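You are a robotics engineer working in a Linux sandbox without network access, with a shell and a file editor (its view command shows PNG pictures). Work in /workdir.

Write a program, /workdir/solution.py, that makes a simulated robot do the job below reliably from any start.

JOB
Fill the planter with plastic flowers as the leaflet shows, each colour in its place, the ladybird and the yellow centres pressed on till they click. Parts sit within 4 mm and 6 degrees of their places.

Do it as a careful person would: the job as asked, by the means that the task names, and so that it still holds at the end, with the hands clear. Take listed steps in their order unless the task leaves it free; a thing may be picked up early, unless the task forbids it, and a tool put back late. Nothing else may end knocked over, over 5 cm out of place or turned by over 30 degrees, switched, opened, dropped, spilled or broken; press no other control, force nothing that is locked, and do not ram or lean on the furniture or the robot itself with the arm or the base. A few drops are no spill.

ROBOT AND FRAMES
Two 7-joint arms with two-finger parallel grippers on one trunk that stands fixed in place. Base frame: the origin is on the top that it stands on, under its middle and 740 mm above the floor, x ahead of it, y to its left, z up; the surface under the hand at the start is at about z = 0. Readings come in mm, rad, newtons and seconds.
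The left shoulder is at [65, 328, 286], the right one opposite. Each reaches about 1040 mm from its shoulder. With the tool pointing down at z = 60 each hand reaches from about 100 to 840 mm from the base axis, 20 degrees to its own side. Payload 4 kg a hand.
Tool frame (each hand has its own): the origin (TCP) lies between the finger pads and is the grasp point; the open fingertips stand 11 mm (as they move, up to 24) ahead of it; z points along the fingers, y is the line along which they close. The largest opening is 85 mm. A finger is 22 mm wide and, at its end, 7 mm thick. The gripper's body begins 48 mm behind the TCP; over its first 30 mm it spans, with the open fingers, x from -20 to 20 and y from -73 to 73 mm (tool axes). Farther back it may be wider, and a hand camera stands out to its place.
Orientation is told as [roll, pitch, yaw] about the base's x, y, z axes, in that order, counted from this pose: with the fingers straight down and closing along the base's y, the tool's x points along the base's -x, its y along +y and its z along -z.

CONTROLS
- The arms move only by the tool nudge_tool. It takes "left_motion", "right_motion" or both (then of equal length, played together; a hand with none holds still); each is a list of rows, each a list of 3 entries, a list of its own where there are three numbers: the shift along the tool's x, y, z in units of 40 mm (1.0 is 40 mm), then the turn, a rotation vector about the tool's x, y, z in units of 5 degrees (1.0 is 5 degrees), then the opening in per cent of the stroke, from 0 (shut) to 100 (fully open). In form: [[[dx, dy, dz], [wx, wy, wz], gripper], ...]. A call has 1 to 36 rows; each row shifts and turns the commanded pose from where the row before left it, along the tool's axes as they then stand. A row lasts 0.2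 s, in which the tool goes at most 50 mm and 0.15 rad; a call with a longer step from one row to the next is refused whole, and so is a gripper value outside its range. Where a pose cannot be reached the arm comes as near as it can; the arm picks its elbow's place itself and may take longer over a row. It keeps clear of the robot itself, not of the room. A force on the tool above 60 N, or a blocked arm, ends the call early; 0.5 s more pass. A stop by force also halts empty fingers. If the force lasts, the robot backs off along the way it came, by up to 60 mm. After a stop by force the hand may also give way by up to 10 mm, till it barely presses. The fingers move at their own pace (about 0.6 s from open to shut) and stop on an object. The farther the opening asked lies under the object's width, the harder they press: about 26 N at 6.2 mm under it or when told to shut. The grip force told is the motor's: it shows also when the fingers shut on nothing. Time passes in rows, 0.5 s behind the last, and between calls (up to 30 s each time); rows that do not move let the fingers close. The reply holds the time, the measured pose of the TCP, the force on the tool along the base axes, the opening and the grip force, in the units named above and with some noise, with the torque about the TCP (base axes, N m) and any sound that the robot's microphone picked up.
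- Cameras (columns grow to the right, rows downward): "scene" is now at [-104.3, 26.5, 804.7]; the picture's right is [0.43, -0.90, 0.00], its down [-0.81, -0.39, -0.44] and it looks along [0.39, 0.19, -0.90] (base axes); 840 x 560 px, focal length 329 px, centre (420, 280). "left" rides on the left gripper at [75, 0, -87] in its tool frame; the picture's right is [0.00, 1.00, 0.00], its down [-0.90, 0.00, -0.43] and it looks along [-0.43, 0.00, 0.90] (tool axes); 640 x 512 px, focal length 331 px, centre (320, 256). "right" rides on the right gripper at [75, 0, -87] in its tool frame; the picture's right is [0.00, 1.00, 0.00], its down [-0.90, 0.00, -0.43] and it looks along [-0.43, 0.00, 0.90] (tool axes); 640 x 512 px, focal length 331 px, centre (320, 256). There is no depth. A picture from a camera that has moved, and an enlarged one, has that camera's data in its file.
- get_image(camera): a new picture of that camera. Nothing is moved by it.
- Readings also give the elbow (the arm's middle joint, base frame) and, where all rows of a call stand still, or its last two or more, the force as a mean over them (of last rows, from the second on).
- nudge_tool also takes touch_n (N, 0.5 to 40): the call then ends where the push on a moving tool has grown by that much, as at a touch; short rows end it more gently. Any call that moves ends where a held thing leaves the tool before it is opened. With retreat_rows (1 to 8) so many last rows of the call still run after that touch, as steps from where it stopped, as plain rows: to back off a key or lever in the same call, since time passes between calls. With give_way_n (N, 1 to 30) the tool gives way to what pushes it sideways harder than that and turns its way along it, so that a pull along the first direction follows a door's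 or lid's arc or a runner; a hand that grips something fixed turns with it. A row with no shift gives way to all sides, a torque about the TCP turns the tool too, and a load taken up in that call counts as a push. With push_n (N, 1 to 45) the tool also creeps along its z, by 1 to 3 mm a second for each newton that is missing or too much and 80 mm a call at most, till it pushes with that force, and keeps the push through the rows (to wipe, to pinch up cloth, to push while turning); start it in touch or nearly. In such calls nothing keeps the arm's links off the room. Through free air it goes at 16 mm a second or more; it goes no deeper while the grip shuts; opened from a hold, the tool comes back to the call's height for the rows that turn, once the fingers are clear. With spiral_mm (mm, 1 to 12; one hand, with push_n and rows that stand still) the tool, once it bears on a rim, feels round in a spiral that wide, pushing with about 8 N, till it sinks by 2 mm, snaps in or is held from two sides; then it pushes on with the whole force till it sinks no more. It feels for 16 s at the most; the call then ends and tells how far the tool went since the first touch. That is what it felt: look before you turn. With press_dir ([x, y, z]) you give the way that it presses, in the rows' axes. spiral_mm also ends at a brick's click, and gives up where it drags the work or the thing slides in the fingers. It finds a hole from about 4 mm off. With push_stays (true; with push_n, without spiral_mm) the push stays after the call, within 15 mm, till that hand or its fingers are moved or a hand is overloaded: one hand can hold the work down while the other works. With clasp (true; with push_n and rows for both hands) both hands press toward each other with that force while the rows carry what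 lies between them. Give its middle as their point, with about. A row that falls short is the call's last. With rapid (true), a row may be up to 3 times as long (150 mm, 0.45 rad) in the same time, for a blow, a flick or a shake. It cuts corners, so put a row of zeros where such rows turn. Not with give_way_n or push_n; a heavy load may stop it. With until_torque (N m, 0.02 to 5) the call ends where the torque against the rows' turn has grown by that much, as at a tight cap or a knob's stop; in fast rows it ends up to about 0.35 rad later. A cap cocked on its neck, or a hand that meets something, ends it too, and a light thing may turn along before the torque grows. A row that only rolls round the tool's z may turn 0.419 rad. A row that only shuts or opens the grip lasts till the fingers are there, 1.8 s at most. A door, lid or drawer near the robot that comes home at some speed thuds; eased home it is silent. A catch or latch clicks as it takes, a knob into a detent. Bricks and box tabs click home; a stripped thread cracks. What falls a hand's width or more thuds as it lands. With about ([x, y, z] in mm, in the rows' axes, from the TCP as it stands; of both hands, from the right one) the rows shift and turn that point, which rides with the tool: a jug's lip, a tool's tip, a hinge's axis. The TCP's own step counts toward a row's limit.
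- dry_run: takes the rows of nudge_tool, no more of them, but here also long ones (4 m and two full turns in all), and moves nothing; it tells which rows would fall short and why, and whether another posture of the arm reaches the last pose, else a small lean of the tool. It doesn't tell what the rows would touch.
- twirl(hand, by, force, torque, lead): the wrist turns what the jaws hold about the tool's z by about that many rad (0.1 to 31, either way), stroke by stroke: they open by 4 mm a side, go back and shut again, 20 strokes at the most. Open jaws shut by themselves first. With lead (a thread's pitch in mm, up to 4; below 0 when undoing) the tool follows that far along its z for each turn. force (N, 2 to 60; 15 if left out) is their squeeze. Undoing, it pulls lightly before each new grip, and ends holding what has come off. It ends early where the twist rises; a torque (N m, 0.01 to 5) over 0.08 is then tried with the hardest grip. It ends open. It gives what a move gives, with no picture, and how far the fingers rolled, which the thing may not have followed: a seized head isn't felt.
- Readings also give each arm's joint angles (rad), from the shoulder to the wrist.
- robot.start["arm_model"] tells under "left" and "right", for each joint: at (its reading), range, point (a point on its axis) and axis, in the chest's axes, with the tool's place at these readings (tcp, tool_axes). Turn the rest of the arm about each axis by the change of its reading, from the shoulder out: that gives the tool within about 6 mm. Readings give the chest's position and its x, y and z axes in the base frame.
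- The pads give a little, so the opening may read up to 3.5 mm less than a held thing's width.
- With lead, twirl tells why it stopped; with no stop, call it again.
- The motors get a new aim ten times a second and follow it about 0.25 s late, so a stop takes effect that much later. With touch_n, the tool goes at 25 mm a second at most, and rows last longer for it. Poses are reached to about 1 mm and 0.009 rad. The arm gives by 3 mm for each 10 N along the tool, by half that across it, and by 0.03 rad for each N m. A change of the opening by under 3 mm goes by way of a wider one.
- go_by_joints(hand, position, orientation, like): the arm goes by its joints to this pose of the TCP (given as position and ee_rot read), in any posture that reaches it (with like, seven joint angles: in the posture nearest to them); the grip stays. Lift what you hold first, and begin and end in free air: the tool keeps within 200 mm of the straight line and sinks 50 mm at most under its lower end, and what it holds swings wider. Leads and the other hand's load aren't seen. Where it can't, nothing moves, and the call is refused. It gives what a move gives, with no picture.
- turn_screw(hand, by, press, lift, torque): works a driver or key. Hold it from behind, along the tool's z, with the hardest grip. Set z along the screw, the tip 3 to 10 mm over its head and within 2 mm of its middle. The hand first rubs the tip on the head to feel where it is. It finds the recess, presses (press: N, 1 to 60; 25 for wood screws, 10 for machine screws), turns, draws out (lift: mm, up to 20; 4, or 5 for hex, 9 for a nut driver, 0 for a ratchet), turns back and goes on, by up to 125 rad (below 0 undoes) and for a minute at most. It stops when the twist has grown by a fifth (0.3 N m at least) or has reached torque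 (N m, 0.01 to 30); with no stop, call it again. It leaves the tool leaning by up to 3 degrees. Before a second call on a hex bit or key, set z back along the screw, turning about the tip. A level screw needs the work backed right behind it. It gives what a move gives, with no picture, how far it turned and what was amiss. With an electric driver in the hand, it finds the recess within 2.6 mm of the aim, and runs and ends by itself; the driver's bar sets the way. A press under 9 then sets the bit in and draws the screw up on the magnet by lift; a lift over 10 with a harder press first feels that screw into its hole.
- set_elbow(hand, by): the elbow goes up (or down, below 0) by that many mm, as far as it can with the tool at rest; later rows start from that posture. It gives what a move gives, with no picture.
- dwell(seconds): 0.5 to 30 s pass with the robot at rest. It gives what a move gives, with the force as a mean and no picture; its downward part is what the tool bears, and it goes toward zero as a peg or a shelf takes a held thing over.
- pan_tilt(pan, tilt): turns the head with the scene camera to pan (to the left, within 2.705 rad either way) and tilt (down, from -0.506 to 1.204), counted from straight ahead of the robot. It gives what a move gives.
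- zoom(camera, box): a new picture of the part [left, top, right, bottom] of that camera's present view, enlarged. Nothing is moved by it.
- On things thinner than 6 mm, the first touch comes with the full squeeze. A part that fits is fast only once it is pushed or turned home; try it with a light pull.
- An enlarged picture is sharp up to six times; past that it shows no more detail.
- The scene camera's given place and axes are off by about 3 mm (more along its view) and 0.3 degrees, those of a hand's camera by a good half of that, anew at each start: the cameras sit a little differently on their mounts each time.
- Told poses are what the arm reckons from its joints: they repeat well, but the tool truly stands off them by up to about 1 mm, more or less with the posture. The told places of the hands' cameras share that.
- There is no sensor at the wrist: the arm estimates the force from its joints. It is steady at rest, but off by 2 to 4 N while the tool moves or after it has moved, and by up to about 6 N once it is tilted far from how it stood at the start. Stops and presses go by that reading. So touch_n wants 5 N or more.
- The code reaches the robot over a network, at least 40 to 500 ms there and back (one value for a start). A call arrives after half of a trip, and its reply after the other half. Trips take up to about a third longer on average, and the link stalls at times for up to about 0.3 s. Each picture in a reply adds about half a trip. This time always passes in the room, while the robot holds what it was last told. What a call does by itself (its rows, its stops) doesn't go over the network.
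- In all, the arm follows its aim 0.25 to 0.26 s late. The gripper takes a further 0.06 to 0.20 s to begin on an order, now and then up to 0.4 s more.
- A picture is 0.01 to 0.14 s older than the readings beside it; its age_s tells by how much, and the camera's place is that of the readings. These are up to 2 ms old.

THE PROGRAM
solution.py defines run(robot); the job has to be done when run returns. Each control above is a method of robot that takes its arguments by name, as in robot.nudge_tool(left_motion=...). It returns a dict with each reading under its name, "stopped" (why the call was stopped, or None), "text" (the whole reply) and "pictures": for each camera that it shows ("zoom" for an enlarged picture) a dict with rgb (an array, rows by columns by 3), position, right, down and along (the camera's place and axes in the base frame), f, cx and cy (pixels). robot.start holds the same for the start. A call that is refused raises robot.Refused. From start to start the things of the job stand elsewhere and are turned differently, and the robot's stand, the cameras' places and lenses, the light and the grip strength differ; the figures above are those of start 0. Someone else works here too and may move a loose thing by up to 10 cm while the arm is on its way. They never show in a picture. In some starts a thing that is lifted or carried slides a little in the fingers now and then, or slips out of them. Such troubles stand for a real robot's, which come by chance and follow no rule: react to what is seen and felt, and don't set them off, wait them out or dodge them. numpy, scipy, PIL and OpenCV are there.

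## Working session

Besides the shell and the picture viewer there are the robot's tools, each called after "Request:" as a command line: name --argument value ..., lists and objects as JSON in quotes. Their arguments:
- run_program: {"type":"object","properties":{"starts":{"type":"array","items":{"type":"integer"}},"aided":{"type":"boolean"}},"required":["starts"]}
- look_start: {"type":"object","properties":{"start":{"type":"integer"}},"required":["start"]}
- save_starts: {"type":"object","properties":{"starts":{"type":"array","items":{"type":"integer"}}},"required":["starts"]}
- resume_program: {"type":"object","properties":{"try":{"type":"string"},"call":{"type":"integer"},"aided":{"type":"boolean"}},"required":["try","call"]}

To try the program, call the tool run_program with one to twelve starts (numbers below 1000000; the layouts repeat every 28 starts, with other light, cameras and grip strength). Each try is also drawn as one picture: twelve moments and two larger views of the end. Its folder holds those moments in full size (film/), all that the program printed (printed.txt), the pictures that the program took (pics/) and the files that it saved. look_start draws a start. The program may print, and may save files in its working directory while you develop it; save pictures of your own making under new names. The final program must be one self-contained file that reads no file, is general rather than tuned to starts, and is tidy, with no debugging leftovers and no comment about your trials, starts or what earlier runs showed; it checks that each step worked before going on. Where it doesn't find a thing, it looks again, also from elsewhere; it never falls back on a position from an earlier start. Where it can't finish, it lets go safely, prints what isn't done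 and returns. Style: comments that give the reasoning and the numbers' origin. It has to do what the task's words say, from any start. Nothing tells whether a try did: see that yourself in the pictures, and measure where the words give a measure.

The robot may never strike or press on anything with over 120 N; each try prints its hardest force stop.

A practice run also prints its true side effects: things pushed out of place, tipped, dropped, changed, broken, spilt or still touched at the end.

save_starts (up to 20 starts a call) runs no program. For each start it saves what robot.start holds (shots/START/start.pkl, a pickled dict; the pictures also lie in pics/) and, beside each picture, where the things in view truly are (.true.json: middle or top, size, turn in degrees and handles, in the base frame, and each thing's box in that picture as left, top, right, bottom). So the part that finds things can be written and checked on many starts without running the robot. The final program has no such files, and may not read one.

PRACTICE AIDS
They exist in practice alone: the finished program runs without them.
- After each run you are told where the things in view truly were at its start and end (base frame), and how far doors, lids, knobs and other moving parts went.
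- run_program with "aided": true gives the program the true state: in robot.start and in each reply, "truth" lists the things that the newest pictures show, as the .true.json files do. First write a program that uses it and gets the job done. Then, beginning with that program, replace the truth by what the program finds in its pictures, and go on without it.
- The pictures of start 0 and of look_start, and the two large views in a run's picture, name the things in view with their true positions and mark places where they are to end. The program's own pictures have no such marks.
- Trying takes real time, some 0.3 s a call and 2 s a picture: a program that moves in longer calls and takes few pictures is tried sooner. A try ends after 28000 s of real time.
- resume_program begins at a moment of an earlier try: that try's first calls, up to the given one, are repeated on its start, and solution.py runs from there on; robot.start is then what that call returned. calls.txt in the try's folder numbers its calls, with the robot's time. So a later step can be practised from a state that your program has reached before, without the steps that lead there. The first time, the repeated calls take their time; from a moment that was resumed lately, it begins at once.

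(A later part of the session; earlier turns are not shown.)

```bash
cd /workdir && cat src/f_table.py src/g_pilot.py src/z_debug.py
```

```text
# ---------------------------------------------------------------- the table

CELL = 2.0  # of the map of heights; what pictures show is kept at twice that
MAP_CORNER, MAP_SHAPE = np.array([-300.0, -1100.0]), (640, 1100)
TABLE_LENGTH = 1800.0
TALLEST = 290.0  # nothing on the tables stands higher than the leaflets
MAST = block((-190, 10), (-35, 35), (0, 900))  # carries the scene camera
MARGINS = (2, 6, 12, 20)  # sideways clearances by which poses are graded


def cells_of(points):
    """Map cells as (column, row): rows run along x and columns along y."""
    return ((np.asarray(points)[..., :2] - MAP_CORNER) / CELL)[..., ::-1]


class Table:
    """What is known of the table: the kit's parts, and how high anything else may stand."""

    def __init__(self, arms):
        self.parts, self.seats = [], []
        self.bases = [arm.shoulder[:2] for arm in arms]
        self.columns = [MAST] + [lathe([(48, 0), (48, 700)], *base) for base in self.bases]
        self.planter = self.rack = self.leaflet = None
        self.ground = np.zeros((MAP_SHAPE[0] // 2, MAP_SHAPE[1] // 2, 3))
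        self.ground[..., :2] = np.indices(self.ground.shape[:2]).transpose(1, 2, 0) * 2 * CELL
        self.ground[..., :2] += MAP_CORNER
        self.ceiling = np.full(self.ground.shape[:2], TALLEST, np.float32)
        # The robot stands on the table, so the strip just ahead of it is mostly bare top.
        self.bare = block(np.arange(70, 430, 8), np.arange(-230, 230, 8), [0])
        self.edge = None

    def bodies(self, but=()):
        """Pieces and pose of everything recognised."""
        found = [(pieces, pose) for pieces, pose in [(PLANTER, self.planter), (RACK, self.rack)]
                 if pose is not None]
        found += [(part.kind.pieces, part.pose) for part in self.parts if part not in but]
        found += [(seat.kind.pieces, self.planter @ seat.place)
                  for seat in self.seats if seat.filled and seat not in but]
        return found

    def enter(self, part):
        """Adds a part. The rack is known by the row of stems in it."""
        self.parts = [other for other in self.parts
                      if norm(other.middle() - part.middle()) > 12] + [part]
        feet = np.array([other.pose[:3, 3] for other in self.parts
                         if other.kind in STEMS and not other.fallen])
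        if part.kind in STEMS and len(feet) == 5:
            along = np.linalg.svd(feet - feet.mean(axis=0))[2][0]
            self.rack = upright(feet.mean(axis=0) * [1, 1, 0], bearing(along))

    def bare_mask(self, view):
        """Grows the known bare places up to where the colour changes in a step: light tints
        the top only gradually."""
        tints = cv2.GaussianBlur(view.tints(), (0, 0), 1.2)
        table = np.log(TABLE_RGB[[0, 2]] / TABLE_RGB[1])
        a, b = tints[..., 0] - table[0], tints[..., 1] - table[1]
        step = np.maximum(np.hypot(*np.gradient(a - b)), 0.7 * np.hypot(*np.gradient(a + b)))
        even = ((step < 0.016) & (a - b > -0.13) & (a - b < 0.3) & (np.abs(a + b) < 0.15)
                & (tints[..., 2] > -1.0) & (view.hidden == 0))
        even = cv2.morphologyEx(even.astype(np.uint8), cv2.MORPH_OPEN, disc(1))
        count, labels = cv2.connectedComponents(even, connectivity=4)
        seeds = view.project(self.bare)
        votes = np.bincount(pick(labels, seeds[view.shows(seeds)]), minlength=count)
        votes[0] = 0
        mask = (votes > max(30, 0.08 * votes.max()))[labels].astype(np.uint8)
        return cv2.dilate(cv2.morphologyEx(mask, cv2.MORPH_CLOSE, disc(4)), disc(2))

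    def carve(self, view):
        """A ray that ends on the bare top passed over everything on its way."""
        mask = self.bare_mask(view)
        pixels = view.project(self.ground)
        seen = self.ground[view.shows(pixels) & (pick(mask, pixels) > 0)]
        if self.edge is None:
            self.bare = seen[::2]
            self.edge = np.zeros((0, 1, 2), np.float32)
        self.edge = cv2.convexHull(np.vstack([self.edge, seen[:, None, :2].astype(np.float32)]))
        for pieces, pose in self.bodies():  # these are put into the map by their own shapes
            mask |= view.cover(pieces, pose, 9)
        # How far out each ray is known to be free; an arm's base hides what lies behind it.
        sight = mask * np.float32(1e4)
        for base in self.bases:
            covered = view.cover([lathe([(48, 0), (48, 200)], *base)], grow=6)
            sight = np.maximum(sight, covered * np.float32(norm(base - view.eye[:2])))
        distance = np.linalg.norm((self.ground - view.eye)[..., :2], axis=2)
        for z in (200, 150, 110, 80, 55, 35, 20, 0):
            pixels = view.project(self.ground + UP * z)
            free = view.shows(pixels) & (pick(sight, pixels) > distance) & (z < view.eye[2] - 50)
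            self.ceiling[free & (self.ceiling > z)] = z

    def corner(self):
        """Where the walls meet that run behind the table and along its right end."""
        if self.edge is None:
            raise Setback("the table has not been seen")
        x, y = self.edge.reshape(-1, 2).T
        return np.array([x.max(), max(y.min(), y.max() - TABLE_LENGTH)])

    def holds(self, point, inset=0.0):
        return cv2.pointPolygonTest(self.edge, (float(point[0]), float(point[1])), True) >= inset

    def floor(self, point):
        """The height of what a thing at this point lies on."""
        for (body,), pose in [(PLANTER, self.planter), (RACK, self.rack)]:
            size = body.max(axis=0)
            if pose is not None and (np.abs(carry(inverse(pose), point)) < size)[:2].all():
                return size[2]
        return 0.0

    def heights(self, but=(), margins=MARGINS):
        """For each sideways margin, the map of the heights to stay above."""
        heights = cv2.resize(self.ceiling, MAP_SHAPE[::-1], interpolation=cv2.INTER_NEAREST)
        fixed = [(self.columns, np.eye(4))] + [(LEAFLET, self.leaflet)] * (self.leaflet is not None)
        for pieces, pose in self.bodies(but) + fixed:
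            for piece in pieces:
                points = carry(pose, piece)
                area = np.zeros(MAP_SHAPE, np.uint8)
                cv2.fillConvexPoly(area, cv2.convexHull(cells_of(points).round().astype(np.int32)), 1)
                heights[(area > 0) & (heights < points[:, 2].max())] = points[:, 2].max()
        column, row = cells_of(self.corner()).astype(int)
        heights[row + 2:] = heights[:, :max(column - 2, 0)] = 2000
        return {margin: cv2.dilate(heights, disc(margin / CELL)) for margin in margins}


def intrusion(heights, points):
    """How far the points would have to rise to be clear; below 0 if they are."""
    return float((pick(heights, cells_of(points)) - points[:, 2]).max())


def clearance(maps, points):
    """The widest sideways margin that the points keep, or 0."""
    return max([0] + [margin for margin, heights in maps.items() if intrusion(heights, points) < 0])


# ---------------------------------------------------------------- getting about

PARK_HEIGHT = 420.0  # the fingers clear the leaflets' top edges, which are at 260 mm


class Pilot:
    """Moves the arms between places. Only one of them is ever over the table."""

    def __init__(self, arms, table):
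        self.arms, self.table = arms, table

    @staticmethod
    def climb(arm, stop, z):
        """The corners of the way from a stop up to the height z: straight up as far as the
        arm reaches, and from there on straightening the hand and drawing it in."""
        top = stop.copy()
        for height in np.linspace(stop[2], z, 2 + int((z - stop[2]) / 10))[1:]:
            if not arm.reaches(arm.from_polar(*stop[:2], height, *stop[3:])):
                break
            top[2] = height
        offset = arm.from_polar(*top)[:2, 3] - arm.shoulder[:2]
        radii = sorted([norm(offset), *range(200, 740, 10)], key=lambda r: abs(r - norm(offset)))
        radius = next((r for r in radii if arm.reaches(arm.from_polar(0, r, z, 0, 0))), 300)
        return top, np.array([bearing(offset), radius, z, np.clip(stop[3], -2.8, 2.8), 0.0])

    def route(self, arm, target):
        """The lowest way up, across and down. Returns its corners in the arm's polar terms."""
        points = hand_points(round(arm.width))
        if arm.part:
            points = np.vstack([points, carry(arm.grip, arm.part.kind.corners[::5])])

        def clear(corners, ground):
            way = (stop for a, b in zip(corners, corners[1:]) for stop in
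                   np.linspace(a, b, 2 + int(np.abs(b - a) @ [a[1], 1, 0, 100, 300] / 20)))
            return all(intrusion(ground, carry(arm.from_polar(*stop), points)) < -12 for stop in way)

        start, end = arm.polar(arm.pose), arm.polar(target)
        near = np.abs(end - start) @ [1, 0.003, 0, 1, 1] < 0.4
        for margin in MARGINS[::-1]:  # a way that begins or ends in a tight place is as tight
            ground = self.table.heights(margins=[margin])[margin]
            for z in np.arange(max(start[2], end[2]), 560, 15):
                (top, out), (last, back) = self.climb(arm, start, z), self.climb(arm, end, z)
                tight = np.array([out, back])  # a smaller arc keeps further from the walls
                tight[:, 1] = min(out[1], back[1], 450)
                for corners in ([[top, last]] * int(near)
                                + [[top, out, back, last], [top, out, *tight, back, last]]):
                    if clear(corners, ground):
                        return corners
        raise Setback("there is no clear way")

    def travel(self, arm, target, descend=True):
        """Takes the tool over everything to above the target, and then down to it."""
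        for other in self.arms:
            if other is not arm:
                self.park(other)
        corners = self.route(arm, target)
        arm.parked = False
        if corners[0][2] > arm.pose[2, 3] + 3:
            arm.move(arm.from_polar(*corners[0]))
        # Short swings keep close to the planned arc, and restore the elbow-up posture.
        for a, b in zip(corners, corners[1:]):
            azimuth, radius, z, twist, lean = np.abs(b - a)
            hops = max(azimuth / 1.2, (radius + z) / 200, twist / 6, lean / 0.47)
            for stop in np.linspace(a, b, math.ceil(hops - 0.02) + 1)[1:]:
                tool = arm.from_polar(*stop)
                if arm.reaches(tool):
                    arm.swing(tool)
                else:
                    arm.move(tool)
        if descend:
            arm.move(target)

    def parking(self, arm):
        """Out to its own side and back, where it hides little and leaves the other arm room.
        On the way there its camera, 102 mm further out, has to pass the side wall."""
        radius = np.clip(arm.shoulder[1] - self.table.corner()[1] - 165, 195, 450)
        return np.array([math.copysign(2.2, arm.shoulder[1]), radius, PARK_HEIGHT, 0.0, 0.0])

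    def park(self, arm):
        if not arm.parked:
            self.travel(arm, arm.from_polar(*self.parking(arm)), descend=False)
            arm.parked = True

    def draw_in(self):
        """Nothing is mapped at first, so both arms draw in and rise above the leaflets."""
        for arm in self.arms:
            azimuth, radius, _, twist, lean = arm.polar(arm.pose)
            arm.move(arm.from_polar(azimuth, min(radius, 380), PARK_HEIGHT, twist, lean))

    def park_both(self):
        for arm in self.arms:
            stop, parking = arm.polar(arm.pose), self.parking(arm)
            if parking[1] < stop[1]:
                arm.swing(arm.from_polar(stop[0], *parking[1:]))
            arm.swing(arm.from_polar(*parking))
            arm.parked = True

    def hover(self, arm, place, yaw, height=150.0, aside=0.0):
        """Brings the hand as nearly as it can to this height over a place, to look at it.
        Standing `aside` toward the camera's side makes the view more slanting."""
        ground = self.table.heights(margins=[20])[20]
        points = np.vstack([hand_points(round(arm.width)), hand_points(STROKE)])
        options = []
        for off, z, ahead in itertools.product(np.arange(-6, 6) * math.pi / 6, (0, 60, 150),
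                                               (0, 60, 120)):
            axes = tool_axes(yaw + off)
            stop = arm.polar(pose_of(place + UP * (height + z) + (aside - ahead) * axes[:, 0], axes))
            radius = stop[1]
            stop[1] = np.clip(radius, *np.add(arm.radii(stop[2], 0), [1, -1]))
            if abs(stop[1] - radius) < 100:
                options.append((20 * abs(off) + z + ahead + abs(stop[1] - radius),
                                arm.from_polar(*stop)))
        for _, tool in sorted(options, key=lambda option: option[0]):
            if arm.reaches(tool) and intrusion(ground, carry(tool, points)) < -15:
                return self.travel(arm, tool)
        raise Setback("there is nowhere to look at it from")




import os, sys, traceback, pickle, time
np.set_printoptions(suppress=True, precision=2, linewidth=200)
LOG = open('log.txt', 'w'); COUNT = [0]; T0 = time.time()
os.makedirs('dbg', exist_ok=True)
def log(*a): print(*a, file=LOG, flush=True)
def pp(T): return '%s yaw %.1f tilt %.1f' % (T[:3, 3].round(2), np.degrees(yaw_of(T)), np.degrees(tilt_of(T)))
def log_reply(arm, r):
    n = arm.name; st = [f.name for f in traceback.extract_stack()[-7:-2]]
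    extra = [l for l in r['text'].split('\n') if l.split(':')[0] not in r or 'sound' in l or 'heard' in l]
    log('  .', n[0], r['time'], '>'.join(s for s in st if s not in ('play', 'run', 'build', '<module>', '_run_code', 'slide')), r[n + '_position'], r[n + '_ee_rot'], 'F', r[n + '_ft_force'], 'w', r[n + '_grip_width'], r[n + '_finger_force'], 'q3', r[n + '_joint angles'][2], (r['stopped'] or '')[:110], extra or '')
def log_fit(tag, view, kind, pose, share):
    COUNT[0] += 1; pieces = getattr(kind, 'pieces', kind)
    log('#%d' % COUNT[0], tag, getattr(kind, 'name', ''), pp(pose), 'share %.2f' % share)
    im = view.rgb.astype(np.uint8).copy(); im[(view.hidden > 0) & (np.indices(view.hidden.shape).sum(0) % 8 == 0)] = (0, 160, 255)
    p, n = outline(view, pieces, pose, 1.0)
    for u in view.project(carry(pose, p)): cv2.circle(im, (int(u[0] * 8), int(u[1] * 8)), 10, (255, 0, 255), -1, cv2.LINE_AA, 3)
    cv2.putText(im, '%s %.2f' % (tag, share), (5, 40), 0, .8, (255, 255, 0), 2)
    cv2.imwrite('dbg_%03d.jpg' % COUNT[0], im[..., ::-1])
def log_table(job):
    t = job.table
    log('planter', pp(t.planter), 'leaflet', pp(t.leaflet), [s.colour for s in sorted(t.seats[9::2], key=lambda s: s.hole)])
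    for p in t.parts: log('  ', p.colour, p.kind.name, pp(p.pose))
    h = t.heights(margins=[2])[2]
    cv2.imwrite('map_%03d.png' % COUNT[0], cv2.applyColorMap(np.clip(np.sqrt(h) * 14, 0, 255).astype(np.uint8), cv2.COLORMAP_JET)[::-1, ::-1])
_print = print
def print(*a, **k):
    if 'file' in k: return _print(*a, **k)
    log('PRINT', *a)
    if str(a[0]).startswith(('Not', 'The planter is fin', 'CRASH')): _print(*(str(x)[:80] for x in a))
def log_end(job):
    sc = job.scout; sc.robot.pan_tilt(pan=float(bearing(job.table.planter[:3, 3] + [160, 0, 0])), tilt=1.0)
    r = sc.robot.get_image(camera='scene'); sc.look(sc.scene)
    v = sc.look(sc.scene, carry(job.table.planter, block((-150, 150), (-30, 30), (0, 160))), 10)
    cv2.imwrite('end.jpg', v.rgb.astype(np.uint8)[..., ::-1]); log_table(job); log('real time', time.time() - T0)
    T = r.get('truth')
    if T:
        pickle.dump(T, open('truth_end.pkl', 'wb'))
_run = run
def run(robot):
    try: _run(robot)
    except Exception as e:
        log(traceback.format_exc()); print('CRASH', repr(e))
```

```bash
cd /workdir && cat src/h_scout.py
```

```text
# ---------------------------------------------------------------- looking about

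class Scout:
    """Keeps what is known of the table up to date."""

    def __init__(self, robot, pilot):
        self.robot, self.pilot, self.table = robot, pilot, pilot.table
        self.scene = Camera(robot, "scene")
        self.ahead = 0.7 * robot.start["head pan, tilt"][0]  # the head begins facing the work
        self.doubted = []  # places where a part seemed to be, but was not when seen from close by
        self.lost = None  # a part that fell, with its pose as it left the fingers

    def look(self, camera, points=None, margin=0.0):
        view = camera.whole() if points is None else camera.enlarged(points, margin)
        view.balance(self.table.bare)
        return view

    def overviews(self):
        """Pictures of the scene camera in several directions, with the arms out of the way."""
        for arm in self.pilot.arms:
            self.pilot.park(arm)
        for pan, tilt in [(0, 1.1), (0.5, 1.0), (-0.5, 1.0), (0, 0.8)]:
            self.robot.pan_tilt(pan=self.ahead + pan, tilt=tilt)
            yield self.look(self.scene)

    def vantages(self):
        """Cameras and their pictures for a search. After the scene camera, the hands look down
        from all over the table, first where most has been hidden."""
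        table = self.table
        for whole in self.overviews():
            yield self.scene, whole
        places = np.array([place for place in table.ground[::4, ::4].reshape(-1, 3)
                           if table.holds(place, 15)])
        likely = 1.1 - pick(table.bare_mask(whole), whole.project(places))
        centre = 300 * heading(self.ahead)
        if table.leaflet is not None:  # the kit is laid out in front of its leaflet
            x, y, _ = carry(inverse(table.leaflet), places).T
            likely *= (x < -40) | (np.abs(y - LEAFLET_MIDDLE) > 215)
            centre = carry(table.leaflet, [-320, LEAFLET_MIDDLE, 0])
        centre = self.lost.middle() if self.lost else centre
        likely *= np.exp(-np.sum((places - centre) ** 2, axis=1) / 400 ** 2)
        lookouts = [(arm, arm.from_polar(azimuth, radius, 340.0, 0.0, 0.0))
                    for arm in self.pilot.arms for azimuth in np.arange(-2.0, 2.1, 0.5)
                    for radius in (260.0, 420.0, 580.0)]
        lookouts = [(arm, tool, np.hypot(*(places - tool[:3, 3])[:, :2].T) < 170)
                    for arm, tool in lookouts
                    if tool[1, 3] * arm.shoulder[1] > 0 and norm(tool[:2, 3]) > 200]
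        for _ in range(14):
            arm, tool, covered = lookouts.pop(np.argmax([likely[c].sum() for _, _, c in lookouts]))
            log('lookout', arm.name, tool[:3, 3])  #DBG
            try:
                self.pilot.travel(arm, tool, descend=False)
            except Setback:
                continue
            likely[covered] *= 0.25
            arm.set_opening(STROKE)
            yield arm, self.look(arm)

    def clear_view(self):
        """Gets the arms out of the way, having seen where the table ends at the walls."""
        self.pilot.draw_in()
        for pan, tilt in [(self.ahead, 1.1), (-1.1, 0.85)]:
            self.robot.pan_tilt(pan=pan, tilt=tilt)
            self.table.carve(self.look(self.scene))
        log('corner', self.table.corner(), self.table.edge.min(axis=0), self.table.edge.max(axis=0))  #DBG
        self.pilot.park_both()

    def survey(self):
        """Finds the planter, the leaflet and the loose parts."""
        table, planter = self.table, None
        for camera, whole in self.vantages():
            table.carve(whole)
            for guess in planter_guesses(whole):
                if planter is None and table.holds(guess[:3, 3]):
                    close = self.look(camera, carry(guess, PLANTER[0]), 40)
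                    planter = planter_by_holes(close, guess)
            # The leaflet is sought where something small and blue is printed or lies.
            prints = [whole.on_level(pixels.mean(axis=0), DOT_HEIGHT)
                      for pixels in blobs(planter_blue(whole), 40)]
            prints = [place for place in prints if table.holds(place)]
            while prints and table.leaflet is None:
                place = min(prints, key=lambda p: norm(p - 620 * heading(self.ahead)))
                prints = [other for other in prints if norm(other - place) > 70]
                reading = read_leaflet(self.look(camera, place, 150))
                if reading:
                    table.leaflet, table.seats = reading[0], seats_in_order(reading[1])
            if planter is not None and table.leaflet is not None:
                table.planter = planter
                return self.scan(camera, whole)
        raise Setback("the planter or its leaflet is nowhere to be seen")

    def missing(self, kind, colour):
        """Whether more seats wait for such a part than parts are known."""
        wanted = [seat for seat in self.table.seats if not seat.filled]
        count = Counter((seat.kind, seat.colour) for seat in wanted)
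        count.subtract((part.kind, part.colour) for part in self.table.parts)
        return count[kind, colour] > 0

    def believable(self, place):
        return (self.table.holds(place)
                and sum(norm((other - place)[:2]) < 15 for other in self.doubted) < 2)

    def scan(self, camera, whole):
        """Adds the missing parts that this picture shows, and maps what else is in it."""
        table = self.table
        known = whole.cover(LEAFLET, table.leaflet)
        for pieces, pose in table.bodies():
            if pieces is not RACK and pieces is not PLANTER:
                known |= whole.cover(pieces, pose, 5)
        hidden, whole.hidden = whole.hidden, whole.hidden | known
        if self.lost:
            self.scan_for_lost(camera, whole)
        whole.hidden |= whole.cover(PLANTER, table.planter, 5)
        if any(self.missing(kind, "green") for kind in STEMS):
            for place in filter(self.believable, standing_stems(whole)):
                close = self.look(camera, [place + UP * 30, place + UP * TALL.height], 22)
                kind, pose, trust = spot_stem(close, place)
                log_fit('scan', close, kind, pose, trust)  #DBG
                if trust > kind.trust:
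                    table.enter(Part(kind, "green", pose))
        for kind, colour in dict.fromkeys((seat.kind, seat.colour) for seat in table.seats):
            if kind in STEMS or not self.missing(kind, colour):
                continue
            for place in self.patches(whole, colour, 0.6 * min(kind.radius, 15), 2 * kind.radius + 20):
                if all(norm(part.middle() - place) > 15 for part in table.parts):
                    close = self.look(camera, place, kind.radius + 20)
                    pose, trust = spot(close, kind, colour, upright(place * [1, 1, 0]), 12)
                    log_fit('scan ' + colour, close, kind, pose, trust)  #DBG
                    if trust > kind.trust:
                        table.enter(Part(kind, colour, pose))
        whole.hidden = hidden
        table.carve(whole)

    def patches(self, view, colour, narrowest, longest):
        """The middles of patches of a colour and size on the table or on the kit."""
        mask = cv2.morphologyEx(view.colour(colour), cv2.MORPH_OPEN, disc(1))
        for pixels in blobs(cv2.morphologyEx(mask, cv2.MORPH_CLOSE, disc(1)), 8):
            points = view.on_level(pixels, PLANTER_TOP + 7.0)
            if not self.table.floor(points.mean(axis=0)):
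                points = view.on_level(pixels, 7.0)
            middle, sides, _ = cv2.minAreaRect(points[:, :2].astype(np.float32))
            place = np.array([*middle, points[0, 2]])
            if min(sides) > narrowest and max(sides) < longest and self.believable(place):
                yield place

    def scan_for_lost(self, camera, whole):
        kind, colour = self.lost.kind, self.lost.colour
        size = max(kind.height, 2 * kind.radius)
        places = self.patches(whole, "greenish" if kind in STEMS else colour, 4, 1.3 * size + 20)
        for place in sorted(places, key=lambda p: norm(p - self.lost.middle()))[:4]:
            close = self.look(camera, place, size / 2 + 20)
            pose, trust = spot_fallen([close], kind, colour, place, self.table.floor(place))
            log_fit('scan lost', close, kind, pose, trust)  #DBG
            if trust > kind.trust:
                self.table.enter(Part(kind, colour, pose, fallen=True))
                self.lost = None
                return

    def known(self, seat):
        parts = [part for part in self.table.parts
                 if part.kind is seat.kind and part.colour == seat.colour]
        return min(parts, default=None, key=lambda part: apart(part.pose, self.table.planter)
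                   + 1000 * (len(part.failed) - part.fallen))

    def find(self, seat):
        """A part for the seat; if none is known, it is searched for."""
        vantages = self.vantages()
        while not self.known(seat):
            vantage = next(vantages, None)
            if vantage is None:
                self.doubted.clear()
                raise Setback("it is nowhere to be seen")
            self.scan(*vantage)
        return self.known(seat)

    def forget(self, arm, part):
        """The part is not where it was thought to be: looks round for it from where the hand is."""
        self.table.parts.remove(part)
        self.doubted.append(part.middle())
        self.lost = part
        self.scan(arm, self.look(arm))
        raise Setback("it is no longer where it was seen")

    def sight(self, arm, part, span):
        """Measures an upright part again from where the hand is."""
        view = self.look(arm, carry(part.pose, part.kind.corners), span + 6)
        pose, trust = spot(view, part.kind, part.colour, part.pose, span)
        log_fit('sight', view, part.kind, pose, trust)  #DBG
        if trust < part.kind.trust:
            self.forget(arm, part)
        part.pose = pose
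        return view

    def examine(self, arm, part):
        """Finds out how a fallen part lies, by looking at it from two sides."""
        kind, views, rays = part.kind, [], []
        size = max(kind.height / 2, kind.radius)
        yaw = bearing(part.middle() - arm.shoulder) + math.pi
        for side in (-1, 1):
            beside = part.middle() + 45 * heading(yaw) + side * 80 * heading(yaw + math.pi / 2)
            self.pilot.hover(arm, beside, yaw, 90 + size)
            arm.set_opening(STROKE)
            view = self.look(arm, part.middle(), size + 25)
            found = blobs(view.colour("greenish" if kind in STEMS else part.colour),
                          60 * view.scale(part.middle()) ** 2)
            middles = [np.array(cv2.minAreaRect(pixels.astype(np.float32))[0]) for pixels in found]
            if not middles:
                self.forget(arm, part)
            middle = min(middles, key=lambda pixel: norm(pixel - view.project(part.middle())))
            views.append(view)
            rays.append([view.on_level(middle, z) for z in range(100)])
        crossing = np.linalg.norm(np.subtract(*rays), axis=1).argmin()
        middle = np.mean(rays, axis=0)[crossing]
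        pose, trust = spot_fallen(views, kind, part.colour, middle, self.table.floor(middle))
        for view in views: log_fit('examine', view, kind, pose, trust)  #DBG
        if trust < part.kind.trust:
            self.forget(arm, part)
        part.pose = pose

    def match_planter(self, view):
        """Updates the planter's pose if the view shows it. A part of its outline fits in many
        places, so it counts as moved only if it fits clearly better elsewhere."""
        table, hidden = self.table, view.hidden

        def fitted(guess):
            for seat in table.seats:
                if seat.filled:
                    view.hidden = view.hidden | view.cover(seat.kind.pieces, guess @ seat.place, 4)
            result = fit([view], PLANTER_FACE, guess, [3, 3, 0, 0, 0, 0.05], reach=9.0, spacing=3.0)
            log_fit('planter', view, PLANTER_FACE, *result)  #DBG
            view.hidden = hidden
            return result

        pose, share = fitted(table.planter)
        if share < 0.93:
            moved = fitted(locate(view, planter_blue(view), PLANTER_FACE, table.planter, 115,
                                  np.arange(-12, 13) * 0.05, grain=6.0)[0])
            if moved[1] > share + 0.07:
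                pose, share = moved
        if share > TRUST:
            table.planter = pose
        return share > TRUST

    def track_planter(self, arm):
        """Follows the planter: it is light, and someone may have moved it."""
        view = self.look(arm)
        if arm.part:
            view.hide(arm.part.kind.pieces, view.tool @ arm.grip)
        if not self.match_planter(view):
            found = any(self.match_planter(whole) for whole in self.overviews())
            raise Setback("the planter " + ("has been moved" if found else "is out of sight"))
        self.table.carve(view)

    def calibrate(self, arm):
        """Finds how the hand camera sits on its mount. The planter's holes are viewed from
        two heights and from opposite sides; only the true mount makes all views agree."""
        table = self.table
        ground = table.heights(margins=[20])[20]
        options = []
        for hole, yaw in itertools.product(HOLES, np.arange(0, math.pi, 0.26)):
            x, y, _ = carry(table.planter, hole)
            tools = [pose_of([x, y, z], tool_axes(yaw_of(table.planter) + yaw + side))
                     for z, side in [(210, 0), (110, 0), (110, math.pi), (210, math.pi)]]
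            if all(arm.reaches(tool) and intrusion(ground, carry(tool, hand_points(STROKE))) < -15
                   for tool in tools):
                options.append((abs(hole[0]) / 100 + abs(math.cos(yaw)), tools))
        if not options:
            return  # too far away to work on the planter; it can still fetch things
        sightings = []
        for tool in min(options, key=lambda option: option[0])[1]:
            self.pilot.travel(arm, tool)
            self.track_planter(arm)
            holes = [hole for hole in HOLES if apart(table.planter @ upright(hole), tool) < 135]
            if len(holes) < 2:
                raise Setback("the planter has been moved")
            view = self.look(arm, carry(table.planter, holes), 20)
            for hole in holes:
                place = spot_dark(view, HOLE, carry(table.planter, hole), 9)
                if place is not None:
                    sightings.append((view, hole, view.project(place), view.scale(place)))

        def misfit(guess):
            planter = table.planter @ upright([*guess[6:8], 0], guess[8])
            gaps = [guess[:6] * [0.05, 0.05, 0.05, 30, 30, 30]]  # mounts are within 2 mm, 0.2 deg
            for view, hole, pixel, scale in sightings:
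                view.remount(guess[:6])
                gaps.append((view.project(carry(planter, hole)) - pixel) / scale)
            return np.concatenate(gaps)

        result = least_squares(misfit, np.zeros(9), loss="soft_l1", f_scale=0.3)
        log('calibrated', arm.name, result.x.round(4).tolist(), len(sightings), result.fun.std())  #DBG
        if len({id(sighting[0]) for sighting in sightings}) < 4 or result.fun.std() > 0.35:
            raise Setback("the views of the planter do not agree")
        arm.mount, arm.calibrated = result.x[:6], True
        table.planter = table.planter @ upright([*result.x[6:8], 0], result.x[8])
```

```bash
cd /workdir && cat src/i_plan.py
```

```text
# ---------------------------------------------------------------- choosing grips

GAP = 9.0  # the fingers open this much wider than the part
PAD = 11.0  # half a finger's width
PALM = 26.0  # half the palm's width, plus a stem tip's radius and as much to spare
CROWDING = {0: np.inf, 2: 12.0, 6: 4.0, 12: 1.0, 20: 0.0}  # cost of each clearance
DETOUR = 14.0  # cost of setting a part down on the way to its seat
LEANS = np.radians([0, 5, -5, 10, -10, 15, -15, 20, -20, 26, -26, 34, -34])
# To right a fallen part the hand leans further, until its body or its camera nears the table.
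STEEP_LEANS = np.radians([0, 15, -15, 30, -30, -40, 45, 52, 60, 68, 75])

OVER_FLOWERS = 182.0  # a part at this height clears the finished flowers

Hold = namedtuple("Hold", "arm tool width")


def is_upright(pose):
    return tilt_of(pose) < 0.1


def grips_on(part):
    """Tool poses and widths that grip the part as it lies, closing on a level line."""
    kind, pose = part.kind, part.pose
    points = carry(pose, kind.grasped)
    if math.sin(tilt_of(pose)) < 0.1:
        yaws = [bearing(pose[:3, :3] @ heading(spin)) for spin in kind.spins]
    else:
        yaws = bearing(pose[:3, 2]) + np.array([0, math.pi])
    for yaw in yaws:
        across = points @ heading(yaw + math.pi / 2)
        corner = sum(points[np.abs(across - end) < 0.3].mean(axis=0)
                     for end in (across.min(), across.max())) / 2
        corner[2] = max(kind.bottom(pose) + 2, corner[2] - (14 if is_upright(pose) else 7))
        for lean in LEANS if is_upright(pose) else STEEP_LEANS:
            # The more a pad leans, the nearer its lowest corner comes to the part's middle.
            axes, side = tool_axes(yaw, lean), math.copysign(1, lean)
            offset = max(PAD * (1 - abs(lean) / (math.pi / 4)), -3)
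            if kind is COLLAR and is_upright(pose) and abs(lean) > 0.2:
                # Held further up the pads' edge, it lets its stem pass the palm at less lean.
                passing = PALM + PAD + 1 - (TALL.height - STEM_STEP - 2) * abs(math.sin(lean))
                offset = max(offset, passing / math.cos(lean))
            on_tool = [-side * PAD, 0, fingertips(np.ptp(across))]
            yield (pose_of(corner + side * offset * heading(yaw) - axes @ on_tool, axes),
                   np.ptp(across))


def lean_of(tool):
    return math.pi - tilt_of(tool)


def reluctance(failed, arm, tool):
    """The cost of trying again much as in the holds that failed."""
    return 6 * sum(hold.arm is arm and norm(hold.tool[:3, :3] - tool[:3, :3]) < 0.6
                   for hold in failed)


class Planner:
    """Weighs the ways to bring a part to one seat, as the table is now."""

    def __init__(self, arms, table, seat, part):
        self.arms, self.table, self.seat = arms, table, seat
        self.maps = table.heights([part] + [other for other in table.seats
                                            if other.hole == seat.hole and seat.filled])
        self.seat_maps = table.heights([part] + [other for other in table.seats
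                                                 if other.hole == seat.hole])
        self.weighed = {}

    @staticmethod
    def strain(arm, tool, width, maps, rise):
        """Cost of working at this pose; the arm must be able to go straight up from it."""
        if not all(arm.reaches(shifted(tool, UP * z)) for z in (-3, rise)):
            return np.inf
        room = clearance(maps, carry(tool, hand_points(round(width + GAP))))
        return CROWDING[room] + 0.4 * (arm.polar(tool)[3] / WRIST_TURN) ** 2

    def passes_stem(self, tool):
        """Whether the tip of the seat's stem stays short of the palm or beside it."""
        seat = self.seat
        tip = carry(inverse(tool) @ self.table.planter @ seat.place, UP * seat.depth)
        return seat.kind is not COLLAR or abs(tip[0]) > PALM - 1

    def viewpoint(self, arm, tool):
        """For a tool pose at the seat, the pose from which the camera sees the seat's entry
        past the held part; None if the arm has no room for that."""
        seat, planter = self.seat, self.table.planter
        if seat.kind not in ON_STEMS:
            there = shifted(tool, UP * seat.depth - 45 * tool[:3, 2])
            return there if arm.reaches(there) else None
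        # Rays that slope by less than 0.4 to the fingers pass any part. The best one crosses
        # the row a little off the vertical: no green lies behind the tip, and an error in
        # height hardly shows as a shift.
        tool = shifted(tool, UP * (OVER_FLOWERS - seat.place[2, 3]))
        rays = block([-0.26, -0.08, 0.1], [-0.25, 0, 0.25], [1]) @ tool[:3, :3].T
        rays /= -rays[:, 2:]
        along, across, _ = np.abs(rays @ planter[:3, :3]).T
        to_tip = carry(planter @ seat.place, UP * seat.depth) - (tool @ CAMERA_ON_TOOL)[:3, 3]
        for ray in rays[np.argsort(np.hypot(along, across - 0.3))]:
            there = shifted(tool, to_tip + ray * to_tip[2])
            if arm.reaches(there) and intrusion(self.maps[6], carry(there, hand_points(50))) < -12:
                return there
        return None

    def at_seat(self, arm, grip, width):
        """The cost of seating a part that is held so, and its best turn about its axis."""
        seat, options = self.seat, []
        rise = OVER_FLOWERS - seat.place[2, 3] + 10
        for yaw in seat.kind.alike() if arm.calibrated else []:
            tool = self.table.planter @ seat.place @ upright([0, 0, 0], yaw) @ inverse(grip)
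            if lean_of(tool) < 0.82 and self.passes_stem(tool):
                # Seen along the row, the stems would hide one another.
                along = abs(tool[:3, 0] @ self.table.planter[:3, 0])
                cost = self.strain(arm, tool, width, self.seat_maps, rise)
                cost += 2 * along ** 4 + 12 * lean_of(tool) + reluctance(seat.failed, arm, tool)
                options.append((cost, yaw, tool))
        for cost, yaw, tool in sorted(options, key=lambda option: option[0]):
            if cost < np.inf and self.viewpoint(arm, tool) is not None:
                return cost, yaw
        return np.inf, 0.0

    def onward(self, hold, part):
        """The cost of what follows a grip: seating the part, or setting it down once more."""
        grip = inverse(hold.tool) @ part.pose
        detour = DETOUR + 12 * (lean_of(grip) + 0.45 * (part.kind is COLLAR))
        if not is_upright(part.pose):
            detour += 20 + 20 * lean_of(grip)
            if part.kind not in STEMS:
                return detour
        key = hold.arm, tuple(grip[:3, 0 if part.kind.folds else 2:3].round(2).ravel())
        if key not in self.weighed:
            self.weighed[key] = self.at_seat(hold.arm, grip, hold.width)[0]
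        return min(self.weighed[key], detour)

    def best_hold(self, part):
        """The cheapest way to pick the part up, and its cost."""
        options = []
        for arm, (tool, width) in itertools.product(self.arms, grips_on(part)):
            cost = self.strain(arm, tool, width, self.maps, 70) + 4 * lean_of(tool)
            cost += 0.8 if arm.parked else 0.1 * abs(arm.polar(tool)[3] - arm.polar(arm.pose)[3])
            cost += reluctance(part.failed, arm, tool)
            options.append((cost, Hold(arm, tool, width)))
        best, least = None, np.inf
        for cost, hold in sorted(options, key=lambda option: option[0]):
            if cost < least and cost + self.onward(hold, part) < least:
                best, least = hold, cost + self.onward(hold, part)
        return best, least

    def best_drag(self, part):
        """The arm, the pose of its shut fingers on the part, and the shift that frees the part."""
        corners = carry(part.pose, part.kind.corners)
        top = np.array([*part.middle()[:2], corners[:, 2].max()])
        corners[:, 2] = corners[:, 2].min() + 3
        presses = []
        for arm, yaw, lean in itertools.product(self.arms, np.arange(24) * math.pi / 12, LEANS[:7]):
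            axes = tool_axes(yaw, lean)
            tool = pose_of(top - axes @ [-np.sign(lean) * PAD / 2, 0, fingertips(0)], axes)
            presses.append((self.strain(arm, tool, -GAP, self.maps, 70) + 20 * abs(lean), arm, tool))
        options = []
        for length, angle in itertools.product((25, 45), np.arange(12) * math.pi / 6):
            shift = length * heading(angle)
            if any(intrusion(self.maps[2], corners + shift * k) > 0 for k in (0.33, 0.67, 1)):
                continue
            onward = self.best_hold(Part(part.kind, part.colour, shifted(part.pose, shift)))[1]
            for cost, arm, tool in sorted(presses, key=lambda press: press[0])[:8]:
                cost += self.strain(arm, shifted(tool, shift), -GAP, self.maps, 70)
                options.append((cost + min(onward, 200) - length / 40, arm, tool, shift))
        cost, *drag = min(options, default=[np.inf], key=lambda option: option[0])
        if cost == np.inf:
            raise Setback("it lies where the fingers cannot get at it")
        return drag

    def free_places(self, arm):
        """Some bare places with room all round, near the planter and the hand."""
        table = self.table
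        room = cv2.distanceTransform((self.maps[20] == 0).astype(np.uint8), cv2.DIST_L2, 5) * CELL
        places = table.ground[::4, ::4].reshape(-1, 3)
        places = places[pick(room, cells_of(places)) > 25]
        costs = (np.linalg.norm(places - table.planter[:3, 3], axis=1)
                 + 0.5 * np.linalg.norm(places - arm.pose[:3, 3], axis=1)
                 - 4 * np.minimum(pick(room, cells_of(places)), 60))
        chosen = []
        for place in places[np.argsort(costs)]:
            if all(norm(place - other) > 90 for other in chosen) and table.holds(place, 90):
                chosen.append(place)
        return chosen[:10]

    def best_rest(self, arm):
        """Where and how to set down what the arm holds, so that it is easiest to go on from.
        Returns the tool's pose and the pose in which the part should come to rest."""
        kind, axis = arm.part.kind, arm.grip[:3, 2]
        righting = math.atan2(axis[0], -axis[2])  # the lean at which the part is upright
        tipping = math.atan2(kind.radius, kind.height / 2) - 0.07  # from less, it rights itself
        hand = hand_points(round(arm.width + GAP))
        options = []
        for lean in [righting] if abs(righting) < 0.7 else STEEP_LEANS:
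            tilt = abs(wrap(righting - lean))
            tool = pose_of([0, 0, 0], tool_axes(0, lean))
            held = tool @ arm.grip
            height = max(-kind.bottom(held), 2 - carry(tool, hand)[:, 2].min())
            tool[:3, 3] = -kind.middle(held) * [1, 1, 0] + UP * height
            settling = -tilt if tilt < tipping else math.pi / 2 - tilt
            axes = turn(settling * heading(bearing(held[:3, 2]) + math.pi / 2)) @ held[:3, :3]
            drop = height + kind.bottom(held) + kind.height / 2 * abs(settling)
            for (rank, place), yaw in itertools.product(enumerate(self.free_places(arm)),
                                                        np.arange(12) * math.pi / 6):
                there = upright(place, yaw)
                cost = self.strain(arm, there @ tool, arm.width, self.maps, 70)
                options.append((cost + 0.4 * rank + 0.3 * drop + 4 * tilt + 30 * (tilt > tipping),
                                there @ tool, there @ kind.resting(axes, np.zeros(3))))
        best, least = None, np.inf
        for cost, tool, rest in sorted(options, key=lambda option: option[0])[:40]:
            if cost + 2 + 6 * (kind is COLLAR) < least:
                cost += min(self.best_hold(Part(kind, arm.part.colour, rest))[1], 200)
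                if cost < least:
                    best, least = (tool, rest), cost
        if best is None:
            raise Setback("there is nowhere to set it down")
        return best
```

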